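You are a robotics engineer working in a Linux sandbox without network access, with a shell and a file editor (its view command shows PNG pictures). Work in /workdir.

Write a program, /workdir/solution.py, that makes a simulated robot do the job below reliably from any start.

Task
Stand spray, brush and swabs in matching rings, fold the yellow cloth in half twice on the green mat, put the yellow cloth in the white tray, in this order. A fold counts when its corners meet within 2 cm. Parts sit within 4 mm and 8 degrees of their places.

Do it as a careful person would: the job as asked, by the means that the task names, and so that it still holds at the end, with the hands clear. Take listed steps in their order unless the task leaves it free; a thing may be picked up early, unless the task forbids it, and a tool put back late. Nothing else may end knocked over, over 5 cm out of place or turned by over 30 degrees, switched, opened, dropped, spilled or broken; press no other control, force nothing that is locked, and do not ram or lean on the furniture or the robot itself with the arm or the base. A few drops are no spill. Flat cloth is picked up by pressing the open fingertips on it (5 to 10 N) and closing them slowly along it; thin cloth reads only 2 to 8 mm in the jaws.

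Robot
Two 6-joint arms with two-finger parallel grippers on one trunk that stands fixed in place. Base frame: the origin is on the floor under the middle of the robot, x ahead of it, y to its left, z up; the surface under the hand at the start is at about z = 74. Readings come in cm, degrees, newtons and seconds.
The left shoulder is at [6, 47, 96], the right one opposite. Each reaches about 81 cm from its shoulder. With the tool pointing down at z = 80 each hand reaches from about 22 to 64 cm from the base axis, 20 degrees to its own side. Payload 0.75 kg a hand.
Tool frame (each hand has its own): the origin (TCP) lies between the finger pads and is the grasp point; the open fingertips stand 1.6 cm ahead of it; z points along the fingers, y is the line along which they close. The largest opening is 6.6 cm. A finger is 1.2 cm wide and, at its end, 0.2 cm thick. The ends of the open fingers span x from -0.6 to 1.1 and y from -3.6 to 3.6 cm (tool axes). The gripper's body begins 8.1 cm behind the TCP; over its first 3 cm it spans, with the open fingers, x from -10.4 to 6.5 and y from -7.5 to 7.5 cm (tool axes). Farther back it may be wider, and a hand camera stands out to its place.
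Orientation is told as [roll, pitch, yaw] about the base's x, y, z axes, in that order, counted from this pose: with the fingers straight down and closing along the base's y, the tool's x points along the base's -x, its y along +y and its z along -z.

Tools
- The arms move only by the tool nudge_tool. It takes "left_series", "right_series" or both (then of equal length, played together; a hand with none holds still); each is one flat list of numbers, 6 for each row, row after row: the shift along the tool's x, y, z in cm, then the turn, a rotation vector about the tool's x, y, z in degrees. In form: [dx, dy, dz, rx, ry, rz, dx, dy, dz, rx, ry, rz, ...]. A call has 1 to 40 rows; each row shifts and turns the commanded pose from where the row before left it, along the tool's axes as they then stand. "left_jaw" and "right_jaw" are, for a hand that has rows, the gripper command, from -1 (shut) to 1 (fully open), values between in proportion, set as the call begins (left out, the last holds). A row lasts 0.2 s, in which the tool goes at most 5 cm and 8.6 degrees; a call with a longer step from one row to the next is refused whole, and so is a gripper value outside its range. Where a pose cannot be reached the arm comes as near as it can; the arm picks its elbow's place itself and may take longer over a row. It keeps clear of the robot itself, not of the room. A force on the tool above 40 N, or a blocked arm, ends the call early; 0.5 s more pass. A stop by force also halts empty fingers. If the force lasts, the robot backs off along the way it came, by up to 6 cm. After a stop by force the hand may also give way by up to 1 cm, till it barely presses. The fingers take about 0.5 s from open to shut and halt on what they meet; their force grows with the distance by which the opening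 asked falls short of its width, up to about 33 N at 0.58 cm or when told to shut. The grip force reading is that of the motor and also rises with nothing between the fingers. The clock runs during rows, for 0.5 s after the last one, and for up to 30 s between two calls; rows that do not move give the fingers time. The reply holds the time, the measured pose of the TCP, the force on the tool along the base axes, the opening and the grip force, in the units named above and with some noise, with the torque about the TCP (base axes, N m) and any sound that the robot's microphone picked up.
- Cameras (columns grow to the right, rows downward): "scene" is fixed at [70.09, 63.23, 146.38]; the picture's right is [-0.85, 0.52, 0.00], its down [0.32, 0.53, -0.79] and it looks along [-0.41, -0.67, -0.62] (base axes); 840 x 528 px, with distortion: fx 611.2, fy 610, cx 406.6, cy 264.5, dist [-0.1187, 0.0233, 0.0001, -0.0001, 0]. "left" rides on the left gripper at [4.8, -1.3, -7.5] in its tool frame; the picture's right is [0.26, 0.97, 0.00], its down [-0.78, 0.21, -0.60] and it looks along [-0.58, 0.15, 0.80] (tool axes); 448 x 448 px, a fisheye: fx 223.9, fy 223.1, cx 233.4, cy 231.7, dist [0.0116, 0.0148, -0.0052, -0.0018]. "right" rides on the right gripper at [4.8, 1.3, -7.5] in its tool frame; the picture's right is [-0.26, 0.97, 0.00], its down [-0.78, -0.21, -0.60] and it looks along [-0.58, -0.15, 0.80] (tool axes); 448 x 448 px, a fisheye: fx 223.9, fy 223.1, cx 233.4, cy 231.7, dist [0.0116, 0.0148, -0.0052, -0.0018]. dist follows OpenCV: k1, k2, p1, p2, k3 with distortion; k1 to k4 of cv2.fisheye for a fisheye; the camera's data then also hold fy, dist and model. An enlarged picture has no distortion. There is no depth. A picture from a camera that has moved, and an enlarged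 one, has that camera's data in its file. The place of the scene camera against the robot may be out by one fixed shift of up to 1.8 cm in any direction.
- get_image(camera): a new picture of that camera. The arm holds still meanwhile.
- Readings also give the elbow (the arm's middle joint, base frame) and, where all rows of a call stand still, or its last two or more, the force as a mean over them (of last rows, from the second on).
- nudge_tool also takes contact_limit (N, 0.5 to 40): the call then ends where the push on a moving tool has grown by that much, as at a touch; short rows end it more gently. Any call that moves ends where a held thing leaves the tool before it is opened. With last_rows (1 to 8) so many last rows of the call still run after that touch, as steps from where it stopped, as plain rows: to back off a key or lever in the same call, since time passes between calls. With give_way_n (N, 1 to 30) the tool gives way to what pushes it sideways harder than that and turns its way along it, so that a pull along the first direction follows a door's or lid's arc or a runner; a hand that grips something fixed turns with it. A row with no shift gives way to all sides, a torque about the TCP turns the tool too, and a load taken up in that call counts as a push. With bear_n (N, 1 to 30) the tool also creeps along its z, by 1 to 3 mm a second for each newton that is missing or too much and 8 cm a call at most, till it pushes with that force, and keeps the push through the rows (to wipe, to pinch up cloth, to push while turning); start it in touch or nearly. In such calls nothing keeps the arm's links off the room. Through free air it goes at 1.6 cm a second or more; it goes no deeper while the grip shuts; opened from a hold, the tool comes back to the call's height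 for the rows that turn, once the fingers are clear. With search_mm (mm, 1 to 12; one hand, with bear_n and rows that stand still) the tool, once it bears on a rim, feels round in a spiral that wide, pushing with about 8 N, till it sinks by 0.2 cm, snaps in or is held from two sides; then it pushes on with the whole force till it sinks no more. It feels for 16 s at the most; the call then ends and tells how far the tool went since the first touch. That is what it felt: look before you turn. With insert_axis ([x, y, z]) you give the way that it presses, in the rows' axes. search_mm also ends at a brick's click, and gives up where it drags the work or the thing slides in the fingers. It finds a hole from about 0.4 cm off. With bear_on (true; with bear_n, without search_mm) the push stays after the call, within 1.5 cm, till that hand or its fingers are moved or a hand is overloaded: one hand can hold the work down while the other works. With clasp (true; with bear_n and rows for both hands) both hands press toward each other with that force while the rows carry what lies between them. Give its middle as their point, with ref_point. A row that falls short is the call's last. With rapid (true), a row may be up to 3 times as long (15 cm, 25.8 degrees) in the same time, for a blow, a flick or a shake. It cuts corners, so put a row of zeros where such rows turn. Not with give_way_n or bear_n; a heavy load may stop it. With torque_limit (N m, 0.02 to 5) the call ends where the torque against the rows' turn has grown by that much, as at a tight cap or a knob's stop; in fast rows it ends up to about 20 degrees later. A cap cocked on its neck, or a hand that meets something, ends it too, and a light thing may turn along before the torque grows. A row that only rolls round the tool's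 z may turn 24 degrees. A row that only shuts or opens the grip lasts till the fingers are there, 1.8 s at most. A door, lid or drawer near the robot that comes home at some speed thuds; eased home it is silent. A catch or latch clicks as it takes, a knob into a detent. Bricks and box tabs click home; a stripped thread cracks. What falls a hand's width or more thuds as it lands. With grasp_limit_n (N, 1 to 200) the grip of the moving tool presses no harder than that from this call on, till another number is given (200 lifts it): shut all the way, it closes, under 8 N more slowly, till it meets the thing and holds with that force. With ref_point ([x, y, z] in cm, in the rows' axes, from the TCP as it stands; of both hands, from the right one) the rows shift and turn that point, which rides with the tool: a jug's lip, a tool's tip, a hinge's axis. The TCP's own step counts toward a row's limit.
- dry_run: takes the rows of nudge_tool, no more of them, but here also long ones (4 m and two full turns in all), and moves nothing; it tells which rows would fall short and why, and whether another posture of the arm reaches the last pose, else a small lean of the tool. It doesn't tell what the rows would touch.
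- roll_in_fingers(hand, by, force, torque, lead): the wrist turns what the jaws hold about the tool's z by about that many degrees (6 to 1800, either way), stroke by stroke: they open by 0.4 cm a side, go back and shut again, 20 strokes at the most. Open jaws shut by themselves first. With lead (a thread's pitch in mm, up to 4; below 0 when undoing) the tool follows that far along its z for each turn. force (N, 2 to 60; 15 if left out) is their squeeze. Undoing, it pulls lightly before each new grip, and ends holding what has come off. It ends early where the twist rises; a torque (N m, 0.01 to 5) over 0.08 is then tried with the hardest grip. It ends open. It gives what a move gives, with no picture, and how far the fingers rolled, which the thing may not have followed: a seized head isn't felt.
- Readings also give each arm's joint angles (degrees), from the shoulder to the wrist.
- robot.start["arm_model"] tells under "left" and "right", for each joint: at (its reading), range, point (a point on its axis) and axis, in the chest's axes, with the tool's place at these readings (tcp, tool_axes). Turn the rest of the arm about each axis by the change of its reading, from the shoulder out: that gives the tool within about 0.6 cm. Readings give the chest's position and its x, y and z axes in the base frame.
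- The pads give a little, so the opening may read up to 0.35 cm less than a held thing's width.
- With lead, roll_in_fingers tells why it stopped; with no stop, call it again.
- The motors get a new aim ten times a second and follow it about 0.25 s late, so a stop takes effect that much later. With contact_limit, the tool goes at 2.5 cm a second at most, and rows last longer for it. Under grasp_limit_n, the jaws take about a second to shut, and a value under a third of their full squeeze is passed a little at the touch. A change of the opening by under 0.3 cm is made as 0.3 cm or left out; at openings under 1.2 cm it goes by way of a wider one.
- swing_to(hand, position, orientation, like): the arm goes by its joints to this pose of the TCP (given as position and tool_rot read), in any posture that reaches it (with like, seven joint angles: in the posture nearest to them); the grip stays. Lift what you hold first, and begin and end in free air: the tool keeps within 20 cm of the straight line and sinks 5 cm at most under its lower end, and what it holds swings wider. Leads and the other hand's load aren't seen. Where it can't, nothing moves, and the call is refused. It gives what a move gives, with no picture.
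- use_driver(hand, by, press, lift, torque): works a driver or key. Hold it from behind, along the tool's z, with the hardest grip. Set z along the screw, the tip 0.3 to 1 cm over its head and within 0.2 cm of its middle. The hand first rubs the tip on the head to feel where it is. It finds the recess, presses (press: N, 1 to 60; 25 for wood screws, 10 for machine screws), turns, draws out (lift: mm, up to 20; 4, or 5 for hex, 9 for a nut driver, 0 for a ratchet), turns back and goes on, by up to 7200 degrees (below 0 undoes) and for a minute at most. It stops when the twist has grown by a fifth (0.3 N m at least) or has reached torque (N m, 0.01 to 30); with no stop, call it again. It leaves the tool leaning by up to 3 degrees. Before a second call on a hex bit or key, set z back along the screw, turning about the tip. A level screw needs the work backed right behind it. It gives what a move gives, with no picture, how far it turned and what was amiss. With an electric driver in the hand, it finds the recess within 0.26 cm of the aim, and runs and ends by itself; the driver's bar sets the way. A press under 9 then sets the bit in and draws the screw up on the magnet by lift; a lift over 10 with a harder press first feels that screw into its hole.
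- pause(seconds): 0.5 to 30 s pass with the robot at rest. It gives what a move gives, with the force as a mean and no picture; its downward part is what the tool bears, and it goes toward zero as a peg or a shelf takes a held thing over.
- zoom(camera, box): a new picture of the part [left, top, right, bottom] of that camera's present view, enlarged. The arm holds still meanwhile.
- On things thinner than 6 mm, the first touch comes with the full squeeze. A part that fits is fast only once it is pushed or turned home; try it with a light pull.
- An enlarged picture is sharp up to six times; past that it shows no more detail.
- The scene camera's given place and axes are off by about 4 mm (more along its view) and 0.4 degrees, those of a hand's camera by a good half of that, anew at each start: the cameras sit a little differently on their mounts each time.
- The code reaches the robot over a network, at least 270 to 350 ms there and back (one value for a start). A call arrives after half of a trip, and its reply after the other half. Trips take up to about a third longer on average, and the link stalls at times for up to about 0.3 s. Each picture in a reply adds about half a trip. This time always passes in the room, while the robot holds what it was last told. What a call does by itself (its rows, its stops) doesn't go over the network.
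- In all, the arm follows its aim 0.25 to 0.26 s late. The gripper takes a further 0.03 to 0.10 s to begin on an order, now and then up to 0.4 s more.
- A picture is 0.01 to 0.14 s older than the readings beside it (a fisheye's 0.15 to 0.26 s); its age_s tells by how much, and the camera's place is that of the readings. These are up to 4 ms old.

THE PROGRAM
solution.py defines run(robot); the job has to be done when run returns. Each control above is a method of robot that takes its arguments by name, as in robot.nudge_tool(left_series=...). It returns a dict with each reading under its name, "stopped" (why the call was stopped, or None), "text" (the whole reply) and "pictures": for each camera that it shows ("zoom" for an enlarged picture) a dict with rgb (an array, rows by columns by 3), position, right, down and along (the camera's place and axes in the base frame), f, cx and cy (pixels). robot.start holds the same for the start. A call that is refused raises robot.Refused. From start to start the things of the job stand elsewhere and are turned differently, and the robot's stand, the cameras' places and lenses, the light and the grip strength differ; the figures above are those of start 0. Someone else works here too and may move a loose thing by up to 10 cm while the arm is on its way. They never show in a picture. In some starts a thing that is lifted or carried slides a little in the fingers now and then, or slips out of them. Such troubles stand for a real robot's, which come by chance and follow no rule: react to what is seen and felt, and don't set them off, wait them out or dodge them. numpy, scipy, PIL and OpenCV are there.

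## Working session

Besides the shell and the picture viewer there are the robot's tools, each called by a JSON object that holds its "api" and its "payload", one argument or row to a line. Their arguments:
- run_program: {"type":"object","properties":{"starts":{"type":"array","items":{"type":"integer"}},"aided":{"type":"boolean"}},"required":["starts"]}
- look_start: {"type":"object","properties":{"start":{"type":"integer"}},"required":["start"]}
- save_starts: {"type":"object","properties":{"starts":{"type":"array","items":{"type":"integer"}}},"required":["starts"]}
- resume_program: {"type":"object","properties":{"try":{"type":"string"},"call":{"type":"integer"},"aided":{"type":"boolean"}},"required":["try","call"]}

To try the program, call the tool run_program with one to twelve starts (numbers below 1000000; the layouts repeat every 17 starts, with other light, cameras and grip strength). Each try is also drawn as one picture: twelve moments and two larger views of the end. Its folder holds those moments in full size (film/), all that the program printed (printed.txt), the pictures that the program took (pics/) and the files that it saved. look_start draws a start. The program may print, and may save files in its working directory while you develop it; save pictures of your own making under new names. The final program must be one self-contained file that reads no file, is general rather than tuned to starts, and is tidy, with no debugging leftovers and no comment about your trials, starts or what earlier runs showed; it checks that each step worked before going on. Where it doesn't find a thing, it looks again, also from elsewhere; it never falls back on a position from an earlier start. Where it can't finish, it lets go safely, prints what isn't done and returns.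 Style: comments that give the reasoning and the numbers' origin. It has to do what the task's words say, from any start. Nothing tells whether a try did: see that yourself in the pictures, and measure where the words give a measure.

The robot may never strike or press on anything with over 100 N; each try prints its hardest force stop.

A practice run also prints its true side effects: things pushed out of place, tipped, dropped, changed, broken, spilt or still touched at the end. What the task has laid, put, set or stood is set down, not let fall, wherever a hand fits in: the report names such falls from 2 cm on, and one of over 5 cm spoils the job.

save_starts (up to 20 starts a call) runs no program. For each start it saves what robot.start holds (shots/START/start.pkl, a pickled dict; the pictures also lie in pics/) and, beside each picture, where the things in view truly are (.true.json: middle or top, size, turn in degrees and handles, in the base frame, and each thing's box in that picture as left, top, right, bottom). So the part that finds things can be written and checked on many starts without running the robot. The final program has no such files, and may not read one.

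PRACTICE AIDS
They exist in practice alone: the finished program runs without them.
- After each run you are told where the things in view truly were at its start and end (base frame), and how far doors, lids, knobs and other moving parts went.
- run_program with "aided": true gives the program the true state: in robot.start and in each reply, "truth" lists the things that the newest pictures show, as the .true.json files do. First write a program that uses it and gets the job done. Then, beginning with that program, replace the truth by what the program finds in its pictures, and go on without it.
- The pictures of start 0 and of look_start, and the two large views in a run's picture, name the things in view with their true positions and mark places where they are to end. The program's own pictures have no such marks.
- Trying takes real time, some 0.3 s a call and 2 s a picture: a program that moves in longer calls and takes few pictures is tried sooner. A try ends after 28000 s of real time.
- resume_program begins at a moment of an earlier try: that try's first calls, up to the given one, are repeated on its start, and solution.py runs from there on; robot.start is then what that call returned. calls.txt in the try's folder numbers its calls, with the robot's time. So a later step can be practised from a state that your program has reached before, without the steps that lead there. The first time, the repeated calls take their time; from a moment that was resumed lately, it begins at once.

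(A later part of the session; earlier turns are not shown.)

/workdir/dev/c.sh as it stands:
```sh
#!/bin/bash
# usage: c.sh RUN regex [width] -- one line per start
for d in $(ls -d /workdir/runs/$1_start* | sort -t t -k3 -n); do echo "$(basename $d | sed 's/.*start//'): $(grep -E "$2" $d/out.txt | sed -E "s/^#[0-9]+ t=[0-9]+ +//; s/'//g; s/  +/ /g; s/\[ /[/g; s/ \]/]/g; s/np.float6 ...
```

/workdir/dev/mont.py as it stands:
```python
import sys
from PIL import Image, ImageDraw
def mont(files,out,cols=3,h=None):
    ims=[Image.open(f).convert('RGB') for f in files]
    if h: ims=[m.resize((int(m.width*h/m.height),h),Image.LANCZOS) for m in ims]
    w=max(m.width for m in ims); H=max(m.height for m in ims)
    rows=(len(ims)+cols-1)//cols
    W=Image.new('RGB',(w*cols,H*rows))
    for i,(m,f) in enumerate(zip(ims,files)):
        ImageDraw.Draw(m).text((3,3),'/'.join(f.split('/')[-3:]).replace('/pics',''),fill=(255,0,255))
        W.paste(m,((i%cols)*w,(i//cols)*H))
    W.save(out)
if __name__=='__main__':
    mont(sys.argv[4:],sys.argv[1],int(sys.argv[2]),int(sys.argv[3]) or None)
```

{"api": "run_program", "payload": {
  "starts": [2,18,37,55,74,92,110,124,145,163,181,199],
  "aided": true
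}}

```text
start 2: the program ran to its end; ended at 78 s after 43 calls; force stops 0; side effects: none; picture: runs/038_start2/film.png
truly, at the start (base frame, cm): screen spray middle [71.4, -23.9, 79.6], turned 0.0 degrees; dust brush middle [58.7, -35.9, 78.2], turned -178.0 degrees; swab tube middle [58.8, -26.3, 78.0], turned -145.0 degrees; yellow cloth middle [50.5, -1.5, 74.3], its own corners [[31.9, 13.1, 74.3], [35.9, -18.9, 74.3], [68.0, -15.5, 74.3], [64.0, 16.5, 74.3]], 100% lying open; green mat top [47.3, -2.0, 74.2], turned 90.0 degrees; white tray top [39.1, -35.0, 74.4], turned 90.0 degrees; white tray middle [41.8, -35.0, 75.7], turned -90.0 degrees; battery cell middle [42.8, -53.0, 75.5], turned 90.0 degrees; battery cell middle [46.8, -53.0, 75.5], turned -90.0 degrees; battery cell middle [38.8, -53.0, 75.5], turned 90.0 degrees; battery cell middle [50.8, -53.0, 75.5], turned -90.0 degrees; cell rest middle [44.8, -53.0, 74.5], turned -90.0 degrees; battery cell middle [34.8, -53.0, 75.5], turned -90.0 degrees; battery cell middle [54.8, -53.0, 75.5], turned 90.0 degrees
truly, at the end (base frame, cm): screen spray middle [71.4, -23.9, 79.6], turned 0.0 degrees; dust brush middle [58.7, -35.9, 78.2], turned -178.0 degrees; swab tube middle [58.8, -26.3, 78.0], turned -145.0 degrees; yellow cloth middle [38.1, -1.6, 74.4], its own corners [[45.6, 15.2, 74.3], [45.6, -17.2, 74.3], [45.7, -17.8, 74.4], [45.3, 14.5, 74.5]], 51% lying open; green mat top [47.3, -2.0, 74.2], turned 90.0 degrees; white tray top [39.1, -35.0, 74.4], turned 90.0 degrees; battery cell middle [34.8, -53.0, 75.5], turned -90.0 degrees; white tray middle [41.8, -35.0, 75.7], turned -90.0 degrees; battery cell middle [38.8, -53.0, 75.5], turned 90.0 degrees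; battery cell middle [42.8, -53.0, 75.5], turned 90.0 degrees; cell rest middle [44.8, -53.0, 74.5], turned -90.0 degrees; battery cell middle [46.8, -53.0, 75.5], turned -90.0 degrees; battery cell middle [50.8, -53.0, 75.5], turned -90.0 degrees; battery cell middle [54.8, -53.0, 75.5], turned 90.0 degrees; lower battery shell middle [44.8, -74.0, 74.6], turned -90.0 degrees

start 18: the program ran to its end; ended at 104 s after 59 calls; force stops 0; side effects: none; picture: runs/038_start18/film.png
truly, at the start (base frame, cm): screen spray middle [67.2, -24.4, 79.6], turned -13.0 degrees; dust brush middle [61.3, -25.4, 78.2], turned -84.0 degrees; swab tube middle [62.6, -31.8, 78.0], turned 173.0 degrees; yellow cloth middle [46.0, 10.0, 74.3], its own corners [[29.6, 26.9, 74.3], [29.3, -5.4, 74.3], [61.6, -6.2, 74.3], [61.8, 26.1, 74.3]], 100% lying open; green mat top [47.3, 8.0, 74.2], turned 90.0 degrees; white tray top [39.1, -25.0, 74.4], turned 90.0 degrees; battery cell middle [42.8, -43.0, 75.5], turned 90.0 degrees; battery cell middle [46.8, -43.0, 75.5], turned -90.0 degrees; battery cell middle [38.8, -43.0, 75.5], turned 90.0 degrees; battery cell middle [50.8, -43.0, 75.5], turned -90.0 degrees; cell rest middle [44.8, -43.0, 74.5], turned -90.0 degrees; battery cell middle [34.8, -43.0, 75.5], turned -90.0 degrees; battery cell middle [54.8, -43.0, 75.5], turned 90.0 degrees; white tray middle [41.8, -25.0, 75.7], turned -90.0 degrees; lower battery shell middle [44.8, -64.0, 74.6], turned -90.0 degrees; upper battery shell middle [56.3, -64.0, 74.7], turned -90.0 degrees
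truly, at the end (base frame, cm): screen spray middle [67.2, -24.4, 79.6], turned -13.0 degrees; dust brush middle [61.3, -25.4, 78.2], turned -84.0 degrees; swab tube middle [62.6, -31.8, 78.0], turned 173.0 degrees; yellow cloth middle [38.3, -2.7, 74.7], its own corners [[46.7, -10.2, 74.8], [45.9, -10.1, 74.3], [45.9, -10.4, 74.5], [45.8, -10.1, 74.6]], 27% lying open; green mat top [47.3, 8.0, 74.2], turned 90.0 degrees; white tray top [39.1, -25.0, 74.4], turned 90.0 degrees; battery cell middle [34.8, -43.0, 75.5], turned -90.0 degrees; battery cell middle [38.8, -43.0, 75.5], turned 90.0 degrees; battery cell middle [42.8, -43.0, 75.5], turned 90.0 degrees; cell rest middle [44.8, -43.0, 74.5], turned -90.0 degrees; battery cell middle [46.8, -43.0, 75.5], turned -90.0 degrees; white tray middle [41.8, -25.0, 75.7], turned -90.0 degrees; battery cell middle [50.8, -43.0, 75.5], turned -90.0 degrees; battery cell middle [54.8, -43.0, 75.5], turned 90.0 degrees; lower battery shell middle [44.8, -64.0, 74.6], turned -90.0 degrees; upper battery shell middle [56.3, -64.0, 74.7], turned -90.0 degrees

start 37: the program ran to its end; ended at 109 s after 62 calls; force stops 0; side effects: none; picture: runs/038_start37/film.png
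truly, at the start (base frame, cm): screen spray middle [63.0, -22.0, 79.6], turned 85.0 degrees; dust brush middle [58.3, -20.8, 78.2], turned 3.0 degrees; swab tube middle [67.3, -28.1, 78.0], turned 127.0 degrees; yellow cloth middle [45.0, 7.6, 74.3], its own corners [[26.8, 22.7, 74.3], [30.0, -9.4, 74.3], [62.2, -6.9, 74.3], [58.9, 25.3, 74.3]], 100% lying open; green mat top [47.3, 8.0, 74.2], turned 90.0 degrees; white tray top [39.1, -25.0, 74.4], turned 90.0 degrees; white tray middle [41.8, -25.0, 75.7], turned -90.0 degrees; battery cell middle [42.8, -43.0, 75.5], turned 90.0 degrees; battery cell middle [38.8, -43.0, 75.5], turned 90.0 degrees; battery cell middle [46.8, -43.0, 75.5], turned -90.0 degrees; battery cell middle [34.8, -43.0, 75.5], turned -90.0 degrees; cell rest middle [44.8, -43.0, 74.5], turned -90.0 degrees; battery cell middle [50.8, -43.0, 75.5], turned -90.0 degrees; battery cell middle [54.8, -43.0, 75.5], turned 90.0 degrees
truly, at the end (base frame, cm): screen spray middle [63.0, -22.0, 79.6], turned 85.0 degrees; dust brush middle [58.3, -20.8, 78.2], turned 3.0 degrees; swab tube middle [67.3, -28.1, 78.0], turned 127.0 degrees; yellow cloth middle [37.6, 14.0, 74.7], its own corners [[45.4, 22.1, 74.3], [45.3, 20.8, 74.8], [45.1, 22.5, 74.7], [44.8, 21.9, 74.5]], 27% lying open; green mat top [47.3, 8.0, 74.2], turned 90.0 degrees; white tray top [39.1, -25.0, 74.4], turned 90.0 degrees; port board middle [48.8, 58.8, 75.6], turned -90.0 degrees; phone battery middle [48.7, 65.4, 75.7], turned -90.0 degrees; module rest middle [53.3, 63.0, 74.7], turned -90.0 degrees; white tray middle [41.8, -25.0, 75.7], turned -90.0 degrees

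start 55: the program ran to its end; ended at 111 s after 62 calls; force stops 0; side effects: none; picture: runs/038_start55/film.png
truly, at the start (base frame, cm): screen spray middle [63.7, -40.5, 79.6], turned -136.0 degrees; dust brush middle [59.7, -25.6, 78.2], turned -145.0 degrees; swab tube middle [68.8, -22.5, 78.0], turned -136.0 degrees; yellow cloth middle [47.5, 6.2, 74.3], its own corners [[29.7, 21.9, 74.3], [32.0, -10.4, 74.3], [64.2, -8.8, 74.3], [62.0, 23.4, 74.3]], 100% lying open; green mat top [47.3, 3.0, 74.2], turned 90.0 degrees; white tray top [39.1, -30.0, 74.4], turned 90.0 degrees; white tray middle [41.8, -30.0, 75.7], turned -90.0 degrees; battery cell middle [38.8, -48.0, 75.5], turned 90.0 degrees; battery cell middle [42.8, -48.0, 75.5], turned 90.0 degrees; battery cell middle [34.8, -48.0, 75.5], turned -90.0 degrees; battery cell middle [46.8, -48.0, 75.5], turned -90.0 degrees; cell rest middle [44.8, -48.0, 74.5], turned -90.0 degrees; battery cell middle [50.8, -48.0, 75.5], turned -90.0 degrees; battery cell middle [54.8, -48.0, 75.5], turned 90.0 degrees
truly, at the end (base frame, cm): screen spray middle [63.7, -40.5, 79.6], turned -136.0 degrees; dust brush middle [59.7, -25.6, 78.2], turned -145.0 degrees; swab tube middle [68.8, -22.5, 78.0], turned -136.0 degrees; yellow cloth middle [38.2, 10.3, 74.7], its own corners [[45.9, 18.5, 74.3], [45.8, 17.3, 74.8], [45.5, 18.7, 74.7], [45.6, 17.9, 74.5]], 27% lying open; green mat top [47.3, 3.0, 74.2], turned 90.0 degrees; white tray top [39.1, -30.0, 74.4], turned 90.0 degrees; battery cell middle [34.8, -48.0, 75.5], turned -90.0 degrees; battery cell middle [38.8, -48.0, 75.5], turned 90.0 degrees; battery cell middle [42.8, -48.0, 75.5], turned 90.0 degrees; white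 tray middle [41.8, -30.0, 75.7], turned -90.0 degrees; cell rest middle [44.8, -48.0, 74.5], turned -90.0 degrees; battery cell middle [46.8, -48.0, 75.5], turned -90.0 degrees; battery cell middle [50.8, -48.0, 75.5], turned -90.0 degrees; battery cell middle [54.8, -48.0, 75.5], turned 90.0 degrees; lower battery shell middle [44.8, -69.0, 74.6], turned -90.0 degrees

start 74: the program ran to its end; ended at 103 s after 61 calls; force stops 0; side effects: none; picture: runs/038_start74/film.png
truly, at the start (base frame, cm): screen spray middle [61.7, -24.2, 79.6], turned 8.0 degrees; dust brush middle [62.6, -29.8, 78.2], turned 40.0 degrees; swab tube middle [70.8, -25.1, 78.0], turned -26.0 degrees; yellow cloth middle [49.1, 4.6, 74.3], its own corners [[30.7, 19.5, 74.3], [34.2, -12.6, 74.3], [66.4, -9.7, 74.3], [62.9, 22.4, 74.3]], 100% lying open; green mat top [47.3, 8.0, 74.2], turned 90.0 degrees; white tray top [39.1, -25.0, 74.4], turned 90.0 degrees; battery cell middle [38.8, -43.0, 75.5], turned 90.0 degrees; battery cell middle [42.8, -43.0, 75.5], turned 90.0 degrees; white tray middle [41.8, -25.0, 75.7], turned -90.0 degrees; battery cell middle [34.8, -43.0, 75.5], turned -90.0 degrees; battery cell middle [46.8, -43.0, 75.5], turned -90.0 degrees; cell rest middle [44.8, -43.0, 74.5], turned -90.0 degrees; battery cell middle [50.8, -43.0, 75.5], turned -90.0 degrees; battery cell middle [54.8, -43.0, 75.5], turned 90.0 degrees; lower battery shell middle [44.8, -64.0, 74.6], turned -90.0 degrees
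truly, at the end (base frame, cm): screen spray middle [61.7, -24.2, 79.6], turned 8.0 degrees; dust brush middle [62.6, -29.8, 78.2], turned 40.0 degrees; swab tube middle [70.8, -25.1, 78.0], turned -26.0 degrees; yellow cloth middle [37.8, -3.0, 74.9], its own corners [[45.7, -10.9, 74.9], [44.9, -10.4, 74.3], [45.2, -11.1, 74.4], [44.3, -10.7, 74.6]], 26% lying open; green mat top [47.3, 8.0, 74.2], turned 90.0 degrees; white tray top [39.1, -25.0, 74.4], turned 90.0 degrees; battery cell middle [34.8, -43.0, 75.5], turned -90.0 degrees; battery cell middle [38.8, -43.0, 75.5], turned 90.0 degrees; battery cell middle [42.8, -43.0, 75.5], turned 90.0 degrees; cell rest middle [44.8, -43.0, 74.5], turned -90.0 degrees; battery cell middle [46.8, -43.0, 75.5], turned -90.0 degrees; white tray middle [41.8, -25.0, 75.7], turned -90.0 degrees; battery cell middle [50.8, -43.0, 75.5], turned -90.0 degrees; battery cell middle [54.8, -43.0, 75.5], turned 90.0 degrees; lower battery shell middle [44.8, -64.0, 74.6], turned -90.0 degrees; upper battery shell middle [56.3, -64.0, 74.7], turned -90.0 degrees

start 92: the program ran to its end; ended at 109 s after 59 calls; force stops 0; side effects: none; picture: runs/038_start92/film.png
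truly, at the start (base frame, cm): screen spray middle [67.1, -28.9, 79.6], turned -89.0 degrees; dust brush middle [61.1, -39.8, 78.2], turned 88.0 degrees; swab tube middle [60.5, -25.8, 78.0], turned -92.0 degrees; yellow cloth middle [49.2, 7.8, 74.3], its own corners [[32.6, 24.6, 74.3], [32.7, -7.7, 74.3], [65.0, -8.3, 74.3], [64.9, 24.0, 74.3]], 100% lying open; green mat top [47.3, 8.0, 74.2], turned 90.0 degrees; white tray top [39.1, -25.0, 74.4], turned 90.0 degrees; battery cell middle [42.8, -43.0, 75.5], turned 90.0 degrees; battery cell middle [38.8, -43.0, 75.5], turned 90.0 degrees; battery cell middle [46.8, -43.0, 75.5], turned -90.0 degrees; white tray middle [41.8, -25.0, 75.7], turned -90.0 degrees; battery cell middle [34.8, -43.0, 75.5], turned -90.0 degrees; battery cell middle [50.8, -43.0, 75.5], turned -90.0 degrees; cell rest middle [44.8, -43.0, 74.5], turned -90.0 degrees; battery cell middle [54.8, -43.0, 75.5], turned 90.0 degrees; lower battery shell middle [44.8, -64.0, 74.6], turned -90.0 degrees
truly, at the end (base frame, cm): screen spray middle [67.1, -28.9, 79.6], turned -89.0 degrees; dust brush middle [61.1, -39.8, 78.2], turned 88.0 degrees; swab tube middle [60.5, -25.8, 78.0], turned -92.0 degrees; yellow cloth middle [38.0, 13.7, 74.8], its own corners [[45.8, 21.9, 74.3], [45.3, 20.6, 74.8], [45.4, 21.9, 74.7], [45.1, 21.5, 74.5]], 27% lying open; green mat top [47.3, 8.0, 74.2], turned 90.0 degrees; white tray top [39.1, -25.0, 74.4], turned 90.0 degrees; port board middle [48.8, 58.8, 75.6], turned -90.0 degrees; loudspeaker middle [54.7, 58.8, 75.7], turned -90.0 degrees; phone battery middle [48.7, 65.4, 75.7], turned -90.0 degrees; module rest middle [53.3, 63.0, 74.7], turned -90.0 degrees; white tray middle [41.8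, -25.0, 75.7], turned -90.0 degrees; link strip middle [59.3, 63.4, 75.6], turned -90.0 degrees

start 110: the program ran to its end; ended at 72 s after 42 calls; force stops 0; side effects: none; picture: runs/038_start110/film.png
truly, at the start (base frame, cm): screen spray middle [59.1, -27.2, 79.6], turned 175.0 degrees; dust brush middle [71.4, -20.6, 78.2], turned 16.0 degrees; swab tube middle [63.7, -17.4, 78.0], turned 33.0 degrees; yellow cloth middle [46.0, 5.9, 74.3], its own corners [[28.0, 21.3, 74.3], [30.7, -10.9, 74.3], [62.9, -8.9, 74.3], [60.3, 23.3, 74.3]], 100% lying open; green mat top [47.3, 8.0, 74.2], turned 90.0 degrees; white tray top [39.1, -25.0, 74.4], turned 90.0 degrees; white tray middle [41.8, -25.0, 75.7], turned -90.0 degrees; battery cell middle [38.8, -43.0, 75.5], turned 90.0 degrees; battery cell middle [34.8, -43.0, 75.5], turned -90.0 degrees; battery cell middle [42.8, -43.0, 75.5], turned 90.0 degrees; battery cell middle [46.8, -43.0, 75.5], turned -90.0 degrees; cell rest middle [44.8, -43.0, 74.5], turned -90.0 degrees; battery cell middle [50.8, -43.0, 75.5], turned -90.0 degrees; battery cell middle [54.8, -43.0, 75.5], turned 90.0 degrees
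truly, at the end (base frame, cm): screen spray middle [59.1, -27.2, 79.6], turned 175.0 degrees; dust brush middle [71.4, -20.6, 78.2], turned 16.0 degrees; swab tube middle [63.7, -17.4, 78.0], turned 33.0 degrees; yellow cloth middle [38.1, 5.4, 74.4], its own corners [[45.7, 22.4, 74.3], [45.6, -9.8, 74.3], [45.6, -10.9, 74.3], [45.4, 21.4, 74.5]], 52% lying open; green mat top [47.3, 8.0, 74.2], turned 90.0 degrees; white tray top [39.1, -25.0, 74.4], turned 90.0 degrees; battery cell middle [34.8, -43.0, 75.5], turned -90.0 degrees; white tray middle [41.8, -25.0, 75.7], turned -90.0 degrees; battery cell middle [38.8, -43.0, 75.5], turned 90.0 degrees; battery cell middle [42.8, -43.0, 75.5], turned 90.0 degrees; cell rest middle [44.8, -43.0, 74.5], turned -90.0 degrees; battery cell middle [46.8, -43.0, 75.5], turned -90.0 degrees; battery cell middle [50.8, -43.0, 75.5], turned -90.0 degrees; battery cell middle [54.8, -43.0, 75.5], turned 90.0 degrees; lower battery shell middle [44.8, -64.0, 74.6], turned -90.0 degrees; upper battery shell middle [56.3, -64.0, 74.7], turned -90.0 degrees

start 124: the program ran to its end; ended at 112 s after 62 calls; force stops 0; side effects: none; picture: runs/038_start124/film.png
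truly, at the start (base frame, cm): screen spray middle [72.9, -24.1, 79.6], turned 88.0 degrees; dust brush middle [60.4, -28.3, 78.2], turned -36.0 degrees; swab tube middle [61.7, -41.7, 78.0], turned 133.0 degrees; yellow cloth middle [48.7, -3.0, 74.3], its own corners [[29.2, 10.5, 74.3], [35.2, -21.3, 74.3], [67.0, -16.0, 74.3], [61.1, 15.8, 74.3]], 100% lying open; green mat top [47.3, -2.0, 74.2], turned 90.0 degrees; white tray top [39.1, -35.0, 74.4], turned 90.0 degrees; white tray middle [41.8, -35.0, 75.7], turned -90.0 degrees; battery cell middle [34.8, -53.0, 75.5], turned -90.0 degrees; battery cell middle [38.8, -53.0, 75.5], turned 90.0 degrees; battery cell middle [42.8, -53.0, 75.5], turned 90.0 degrees; battery cell middle [46.8, -53.0, 75.5], turned -90.0 degrees; cell rest middle [44.8, -53.0, 74.5], turned -90.0 degrees; battery cell middle [50.8, -53.0, 75.5], turned -90.0 degrees; battery cell middle [54.8, -53.0, 75.5], turned 90.0 degrees
truly, at the end (base frame, cm): screen spray middle [72.9, -24.1, 79.6], turned 88.0 degrees; dust brush middle [60.4, -28.3, 78.2], turned -36.0 degrees; swab tube middle [61.7, -41.7, 78.0], turned 133.0 degrees; yellow cloth middle [37.9, -11.1, 74.7], its own corners [[44.9, -20.1, 74.6], [45.4, -17.3, 74.3], [45.4, -18.1, 74.4], [45.6, -20.3, 74.4]], 28% lying open; green mat top [47.3, -2.0, 74.2], turned 90.0 degrees; white tray top [39.1, -35.0, 74.4], turned 90.0 degrees; battery cell middle [34.8, -53.0, 75.5], turned -90.0 degrees; white tray middle [41.8, -35.0, 75.7], turned -90.0 degrees; battery cell middle [38.8, -53.0, 75.5], turned 90.0 degrees; battery cell middle [42.8, -53.0, 75.5], turned 90.0 degrees; cell rest middle [44.8, -53.0, 74.5], turned -90.0 degrees; battery cell middle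 [46.8, -53.0, 75.5], turned -90.0 degrees; battery cell middle [50.8, -53.0, 75.5], turned -90.0 degrees; battery cell middle [54.8, -53.0, 75.5], turned 90.0 degrees; lower battery shell middle [44.8, -74.0, 74.6], turned -90.0 degrees

start 145: the program ran to its end; ended at 110 s after 62 calls; force stops 0; side effects: none; picture: runs/038_start145/film.png
truly, at the start (base frame, cm): screen spray middle [60.0, -22.8, 79.6], turned 149.0 degrees; dust brush middle [60.8, -35.2, 78.2], turned -93.0 degrees; swab tube middle [68.4, -33.7, 78.0], turned -13.0 degrees; yellow cloth middle [45.0, 10.9, 74.3], its own corners [[26.7, 25.9, 74.3], [30.1, -6.2, 74.3], [62.2, -3.5, 74.3], [58.8, 28.6, 74.3]], 100% lying open; green mat top [47.3, 8.0, 74.2], turned 90.0 degrees; white tray top [39.1, -25.0, 74.4], turned 90.0 degrees; white tray middle [41.8, -25.0, 75.7], turned -90.0 degrees; battery cell middle [38.8, -43.0, 75.5], turned 90.0 degrees; battery cell middle [42.8, -43.0, 75.5], turned 90.0 degrees; battery cell middle [34.8, -43.0, 75.5], turned -90.0 degrees; battery cell middle [46.8, -43.0, 75.5], turned -90.0 degrees; cell rest middle [44.8, -43.0, 74.5], turned -90.0 degrees; battery cell middle [50.8, -43.0, 75.5], turned -90.0 degrees; battery cell middle [54.8, -43.0, 75.5], turned 90.0 degrees
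truly, at the end (base frame, cm): screen spray middle [60.0, -22.8, 79.6], turned 149.0 degrees; dust brush middle [60.8, -35.2, 78.2], turned -93.0 degrees; swab tube middle [68.4, -33.7, 78.0], turned -13.0 degrees; yellow cloth middle [38.8, 15.3, 74.8], its own corners [[45.6, 22.2, 74.3], [47.1, 22.4, 74.3], [46.2, 23.4, 74.3], [45.3, 22.1, 74.4]], 28% lying open; green mat top [47.3, 8.0, 74.2], turned 90.0 degrees; white tray top [39.1, -25.0, 74.4], turned 90.0 degrees; port board middle [48.8, 58.8, 75.6], turned -90.0 degrees; phone battery middle [48.7, 65.4, 75.7], turned -90.0 degrees; module rest middle [53.3, 63.0, 74.7], turned -90.0 degrees; white tray middle [41.8, -25.0, 75.7], turned -90.0 degrees

start 163: the program ran to its end; ended at 111 s after 62 calls; force stops 0; side effects: none; picture: runs/038_start163/film.png
truly, at the start (base frame, cm): screen spray middle [68.1, -14.7, 79.6], turned 152.0 degrees; dust brush middle [72.3, -28.3, 78.2], turned -13.0 degrees; swab tube middle [62.2, -30.9, 78.0], turned -96.0 degrees; yellow cloth middle [45.4, 7.4, 74.3], its own corners [[27.6, 23.0, 74.3], [29.9, -9.2, 74.3], [62.2, -7.6, 74.3], [59.8, 24.7, 74.3]], 100% lying open; green mat top [47.3, 8.0, 74.2], turned 90.0 degrees; white tray top [39.1, -25.0, 74.4], turned 90.0 degrees; white tray middle [41.8, -25.0, 75.7], turned -90.0 degrees; battery cell middle [34.8, -43.0, 75.5], turned -90.0 degrees; battery cell middle [38.8, -43.0, 75.5], turned 90.0 degrees; battery cell middle [42.8, -43.0, 75.5], turned 90.0 degrees; battery cell middle [46.8, -43.0, 75.5], turned -90.0 degrees; cell rest middle [44.8, -43.0, 74.5], turned -90.0 degrees; battery cell middle [50.8, -43.0, 75.5], turned -90.0 degrees; battery cell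 middle [54.8, -43.0, 75.5], turned 90.0 degrees
truly, at the end (base frame, cm): screen spray middle [68.1, -14.7, 79.6], turned 152.0 degrees; dust brush middle [72.3, -28.3, 78.2], turned -13.0 degrees; swab tube middle [62.2, -30.9, 78.0], turned -96.0 degrees; yellow cloth middle [38.2, 13.7, 74.8], its own corners [[45.8, 21.9, 74.3], [45.5, 20.2, 74.8], [46.0, 22.1, 74.6], [45.9, 21.0, 74.5]], 27% lying open; green mat top [47.3, 8.0, 74.2], turned 90.0 degrees; white tray top [39.1, -25.0, 74.4], turned 90.0 degrees; battery cell middle [34.8, -43.0, 75.5], turned -90.0 degrees; battery cell middle [38.8, -43.0, 75.5], turned 90.0 degrees; battery cell middle [42.8, -43.0, 75.5], turned 90.0 degrees; cell rest middle [44.8, -43.0, 74.5], turned -90.0 degrees; battery cell middle [46.8, -43.0, 75.5], turned -90.0 degrees; white tray middle [41.8, -25.0, 75.7], turned -90.0 degrees; battery cell middle [50.8, -43.0, 75.5], turned -90.0 degrees; battery cell middle [54.8, -43.0, 75.5], turned 90.0 degrees; lower battery shell middle [44.8, -64.0, 74.6], turned -90.0 degrees; upper battery shell middle [56.3, -64.0, 74.7], turned -90.0 degrees

start 181: the program ran to its end; ended at 106 s after 62 calls; force stops 0; side effects: none; picture: runs/038_start181/film.png
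truly, at the start (base frame, cm): screen spray middle [59.4, -21.9, 79.6], turned -11.0 degrees; dust brush middle [61.1, -36.8, 78.2], turned 155.0 degrees; swab tube middle [58.9, -27.8, 78.0], turned -26.0 degrees; yellow cloth middle [45.3, 7.2, 74.3], its own corners [[26.5, 21.6, 74.3], [31.0, -10.4, 74.3], [63.0, -6.6, 74.3], [58.5, 25.4, 74.3]], 100% lying open; green mat top [47.3, 8.0, 74.2], turned 90.0 degrees; white tray top [39.1, -25.0, 74.4], turned 90.0 degrees; white tray middle [41.8, -25.0, 75.7], turned -90.0 degrees; battery cell middle [38.8, -43.0, 75.5], turned 90.0 degrees; battery cell middle [34.8, -43.0, 75.5], turned -90.0 degrees; battery cell middle [42.8, -43.0, 75.5], turned 90.0 degrees; battery cell middle [46.8, -43.0, 75.5], turned -90.0 degrees; cell rest middle [44.8, -43.0, 74.5], turned -90.0 degrees; battery cell middle [50.8, -43.0, 75.5], turned -90.0 degrees; battery cell middle [54.8, -43.0, 75.5], turned 90.0 degrees
truly, at the end (base frame, cm): screen spray middle [59.4, -21.9, 79.6], turned -11.0 degrees; dust brush middle [61.1, -36.8, 78.2], turned 155.0 degrees; swab tube middle [58.9, -27.8, 78.0], turned -26.0 degrees; yellow cloth middle [38.1, -3.0, 74.7], its own corners [[45.2, -11.5, 74.8], [45.6, -9.7, 74.3], [45.7, -10.8, 74.4], [45.1, -11.6, 74.6]], 27% lying open; green mat top [47.3, 8.0, 74.2], turned 90.0 degrees; white tray top [39.1, -25.0, 74.4], turned 90.0 degrees; battery cell middle [34.8, -43.0, 75.5], turned -90.0 degrees; battery cell middle [38.8, -43.0, 75.5], turned 90.0 degrees; battery cell middle [42.8, -43.0, 75.5], turned 90.0 degrees; cell rest middle [44.8, -43.0, 74.5], turned -90.0 degrees; battery cell middle [46.8, -43.0, 75.5], turned -90.0 degrees; white tray middle [41.8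, -25.0, 75.7], turned -90.0 degrees; battery cell middle [50.8, -43.0, 75.5], turned -90.0 degrees; battery cell middle [54.8, -43.0, 75.5], turned 90.0 degrees; lower battery shell middle [44.8, -64.0, 74.6], turned -90.0 degrees; upper battery shell middle [56.3, -64.0, 74.7], turned -90.0 degrees

start 199: the program ran to its end; ended at 112 s after 62 calls; force stops 0; side effects: none; picture: runs/038_start199/film.png
truly, at the start (base frame, cm): screen spray middle [67.5, -30.7, 79.6], turned 66.0 degrees; dust brush middle [62.2, -31.6, 78.2], turned 88.0 degrees; swab tube middle [62.9, -17.7, 78.0], turned 175.0 degrees; yellow cloth middle [49.0, 7.6, 74.3], its own corners [[30.0, 21.7, 74.3], [34.9, -10.2, 74.3], [66.9, -6.0, 74.3], [62.0, 26.0, 74.3]], 100% lying open; green mat top [47.3, 8.0, 74.2], turned 90.0 degrees; white tray top [39.1, -25.0, 74.4], turned 90.0 degrees; battery cell middle [38.8, -43.0, 75.5], turned 90.0 degrees; battery cell middle [42.8, -43.0, 75.5], turned 90.0 degrees; battery cell middle [34.8, -43.0, 75.5], turned -90.0 degrees; white tray middle [41.8, -25.0, 75.7], turned -90.0 degrees; battery cell middle [46.8, -43.0, 75.5], turned -90.0 degrees; cell rest middle [44.8, -43.0, 74.5], turned -90.0 degrees; battery cell middle [50.8, -43.0, 75.5], turned -90.0 degrees; battery cell middle [54.8, -43.0, 75.5], turned 90.0 degrees; lower battery shell middle [44.8, -64.0, 74.6], turned -90.0 degrees
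truly, at the end (base frame, cm): screen spray middle [67.5, -30.7, 79.6], turned 66.0 degrees; dust brush middle [62.2, -31.6, 78.2], turned 88.0 degrees; swab tube middle [62.9, -17.7, 78.0], turned 175.0 degrees; yellow cloth middle [37.6, 16.8, 74.9], its own corners [[45.2, 22.4, 74.3], [45.5, 24.1, 74.5], [45.5, 26.5, 74.3], [45.1, 22.8, 74.4]], 27% lying open; green mat top [47.3, 8.0, 74.2], turned 90.0 degrees; white tray top [39.1, -25.0, 74.4], turned 90.0 degrees; port board middle [48.8, 58.8, 75.6], turned -90.0 degrees; phone battery middle [48.7, 65.4, 75.7], turned -90.0 degrees; module rest middle [53.3, 63.0, 74.7], turned -90.0 degrees; white tray middle [41.8, -25.0, 75.7], turned -90.0 degrees
```

```bash
cd /workdir; dev/c.sh 038 ' V |LAID1|DRAG|PINCHED|HELD|steer|STEER|FOLD2|Trouble' 130 "s/ top .*//; s/ c0 .*//"; python3 dev/mont.py /tmp/m.png 6 260 $(for s in 2 18 37 55 74 92 110 124 145 163 181 199; do ls runs/038_start$s/dbg_*_s5.png; done)
```

```text
2: V RLl (45, 3.6)|LAID1 L [-.3 -.7] R [.1 -.6]| if not t.holds: raise Trouble(EMPTY)|<run_path>.Trouble: EMPTY|
18: V LRl (45, 3.6)|LAID1 L [0 -.6] R [0 -.6]|PINCHED 0 .29 d 3.8|HELD a [.3 -.1 .2] b [0 -.1 .8] z [.3 .6] max 1.0|FOLD2 a [.3 0 .1] b [0 -.1 .8] z [.3 .5] max .9|
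37: V RLr (45, 3.6)|LAID1 L [-0 -.7] R [.3 -.7]|PINCHED 0 .24 d 3.5|HELD a [-.5 -1.3 -3.1] b [-.3 .7 .8] z [.3 .4] max 3.2|steer [1 -.9 1 -.9]|STEER a [-.2 .4 -1.3] b [-.6 -.3 -.1] z [.4 .5] max 1.7|FOLD2 a [-.2 .4 -1.3] b [-.6 -.3 -.1] z [.4 .5] max 1.7|
55: V RLl (45, 2.6)|LAID1 L [-.3 -.6] R [.1 -.4]|PINCHED 30 .17 d 2.2|HELD a [-.6 -4.2 -5.7] b [-.3 1.3 1.4] z [.4 .3] max 5.9|steer [3.2 -1.5 3 -1.5]|STEER a [-.6 -.3 -1.7] b [-.3 -.3 0] z [.5 .5] max 1.8|steer [.7 -0 .5 -0]|STEER a [-.6 .2 -1.2] b [-.3 -.3 -.1] z [.4 .5] max 1.4|FOLD2 a [-.6 .2 -1.2] b [-.3 -.4 -.1] z [.4 .5] max 1.4|
74: V LRl (45, 2.6)|LAID1 L [-.3 -.5] R [.7 -.4]|PINCHED -12 .23 d 2.7|HELD a [.5 -1.1 -1.1] b [.7 1.3 2.7] z [.3 .4] max 2.9|steer [-.3 -1.6 -.3 -1.6]|STEER a [.7 .3 .5] b [.3 -.6 .8] z [.3 .6] max 1.4|FOLD2 a [.7 .3 .5] b [.3 -.6 .8] z [.3 .6] max 1.4|
92: V RLr (45, 2.6)|LAID1 L [0 -.9] R [0 -.7]|PINCHED 0 .27 d 2.7|HELD a [-.6 -1.2 -2.6] b [-.4 .9 .8] z [.3 .4] max 2.7|steer [.5 -1.1 .3 -1.2]|STEER a [-.3 .2 -1.2] b [-.7 -.5 -.7] z [.4 .5] max 1.5|FOLD2 a [-.4 -0 -1.3] b [-.7 -.4 -.5] z [.4 .5] max 1.5|
110: V RLl (0, 3.0)|LAID1 L [-.3 -1] R [0 -1.1]| if not t.holds: raise Trouble(EMPTY)|<run_path>.Trouble: EMPTY|
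124: V LRl (0, 3.0)|LAID1 L [.2 -.7] R [.1 -.8]|PINCHED 0 .24 d 2.5|HELD a [.8 2.3 -.8] b [0 -1.2 -1.9] z [3.5 5] max 5.5|steer [1.2 1.5 1.5 1.5]|STEER a [.8 3.4 3.7] b [0 0 -1] z [.1 1.8] max 4.2|steer [-2.6 .5 -3 .2]|STEER a [.8 1.7 -.4] b [0 -.1 -.5] z [3.2 3.7] max 3.8|FOLD2 a [.8 3 2.8] b [0 .2 -.5] z [.1 .3] max 3.0|
145: V RLr (0, 3.0)|LAID1 L [.1 -.5] R [.2 -.5]|PINCHED 0 .19 d 2.9|HELD a [-.1 -.2 -1.6] b [-.4 -2 -2.3] z [.3 .5] max 2.8|steer [2.8 2 3 2]|STEER a [-.1 .4 -.6] b [-.3 -1.4 -.5] z [.3 .3] max 1.5|steer [.8 .8 .8 .7]|STEER a [-.1 1.2 .3] b [-.3 -.2 .1] z [.2 .4] max 1.3|FOLD2 a [-.1 1.2 .2] b [-.3 .6 1.5] z [0 0] max 1.8|
163: V RLl (22, 3.2)|LAID1 L [.1 -.8] R [.3 -.8]|PINCHED 24 .26 d 2.8|HELD a [-.9 -1.1 -2.9] b [.1 .5 -0] z [1.2 .7] max 3.0|steer [1.3 -.2 1.3 -.2]|STEER a [-.9 .2 -1.7] b [.1 .2 -.2] z [.6 .5] max 2.0|FOLD2 a [-.9 .2 -1.7] b [.1 .2 -.2] z [.3 .5] max 2.0|
181: V LRl (22, 3.2)|LAID1 L [.5 -1.1] R [.1 -1.2]|PINCHED 0 .3 d 3.2|HELD a [1.1 2.2 2.2] b [.1 -1.4 -1.7] z [.8 2] max 3.4|steer [-.1 1.6 -.1 1.4]|STEER a [1.1 2.1 2] b [.1 -1 -.9] z [.3 .6] max 2.3|steer [-.5 1 -.3 1.2]|STEER a [1.1 1.9 1.8] b [.1 -.6 -.5] z [.3 .6] max 2.0|FOLD2 a [1.1 1.9 1.8] b [.1 -.5 -.4] z [.3 .5] max 2.0|
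199: V RLr (22, 3.2)|LAID1 L [.1 -.9] R [0 -.8]|PINCHED 0 .23 d 3.2|HELD a [-1.2 -4.4 -4.4] b [-0 .6 .8] z [4.7 2.8] max 6.5|steer [3.1 -.7 3.2 -.7]|STEER a [0 -2.5 -1.9] b [-.2 -.2 .1] z [4.9 3.1] max 5.5|steer [2.2 -0 2.2 -.2]|STEER a [.4 -.6 0] b [-.1 -.4 -.1] z [5 3.3] max 5.1|FOLD2 a [.4 4.1 1.7] b [-.1 .3 .3] z [0 .2] max 4.1|ls: cannot access 'runs/038_start2/dbg_*_s5.png': No such file or directory
ls: cannot access 'runs/038_start110/dbg_*_s5.png': No such file or directory
```

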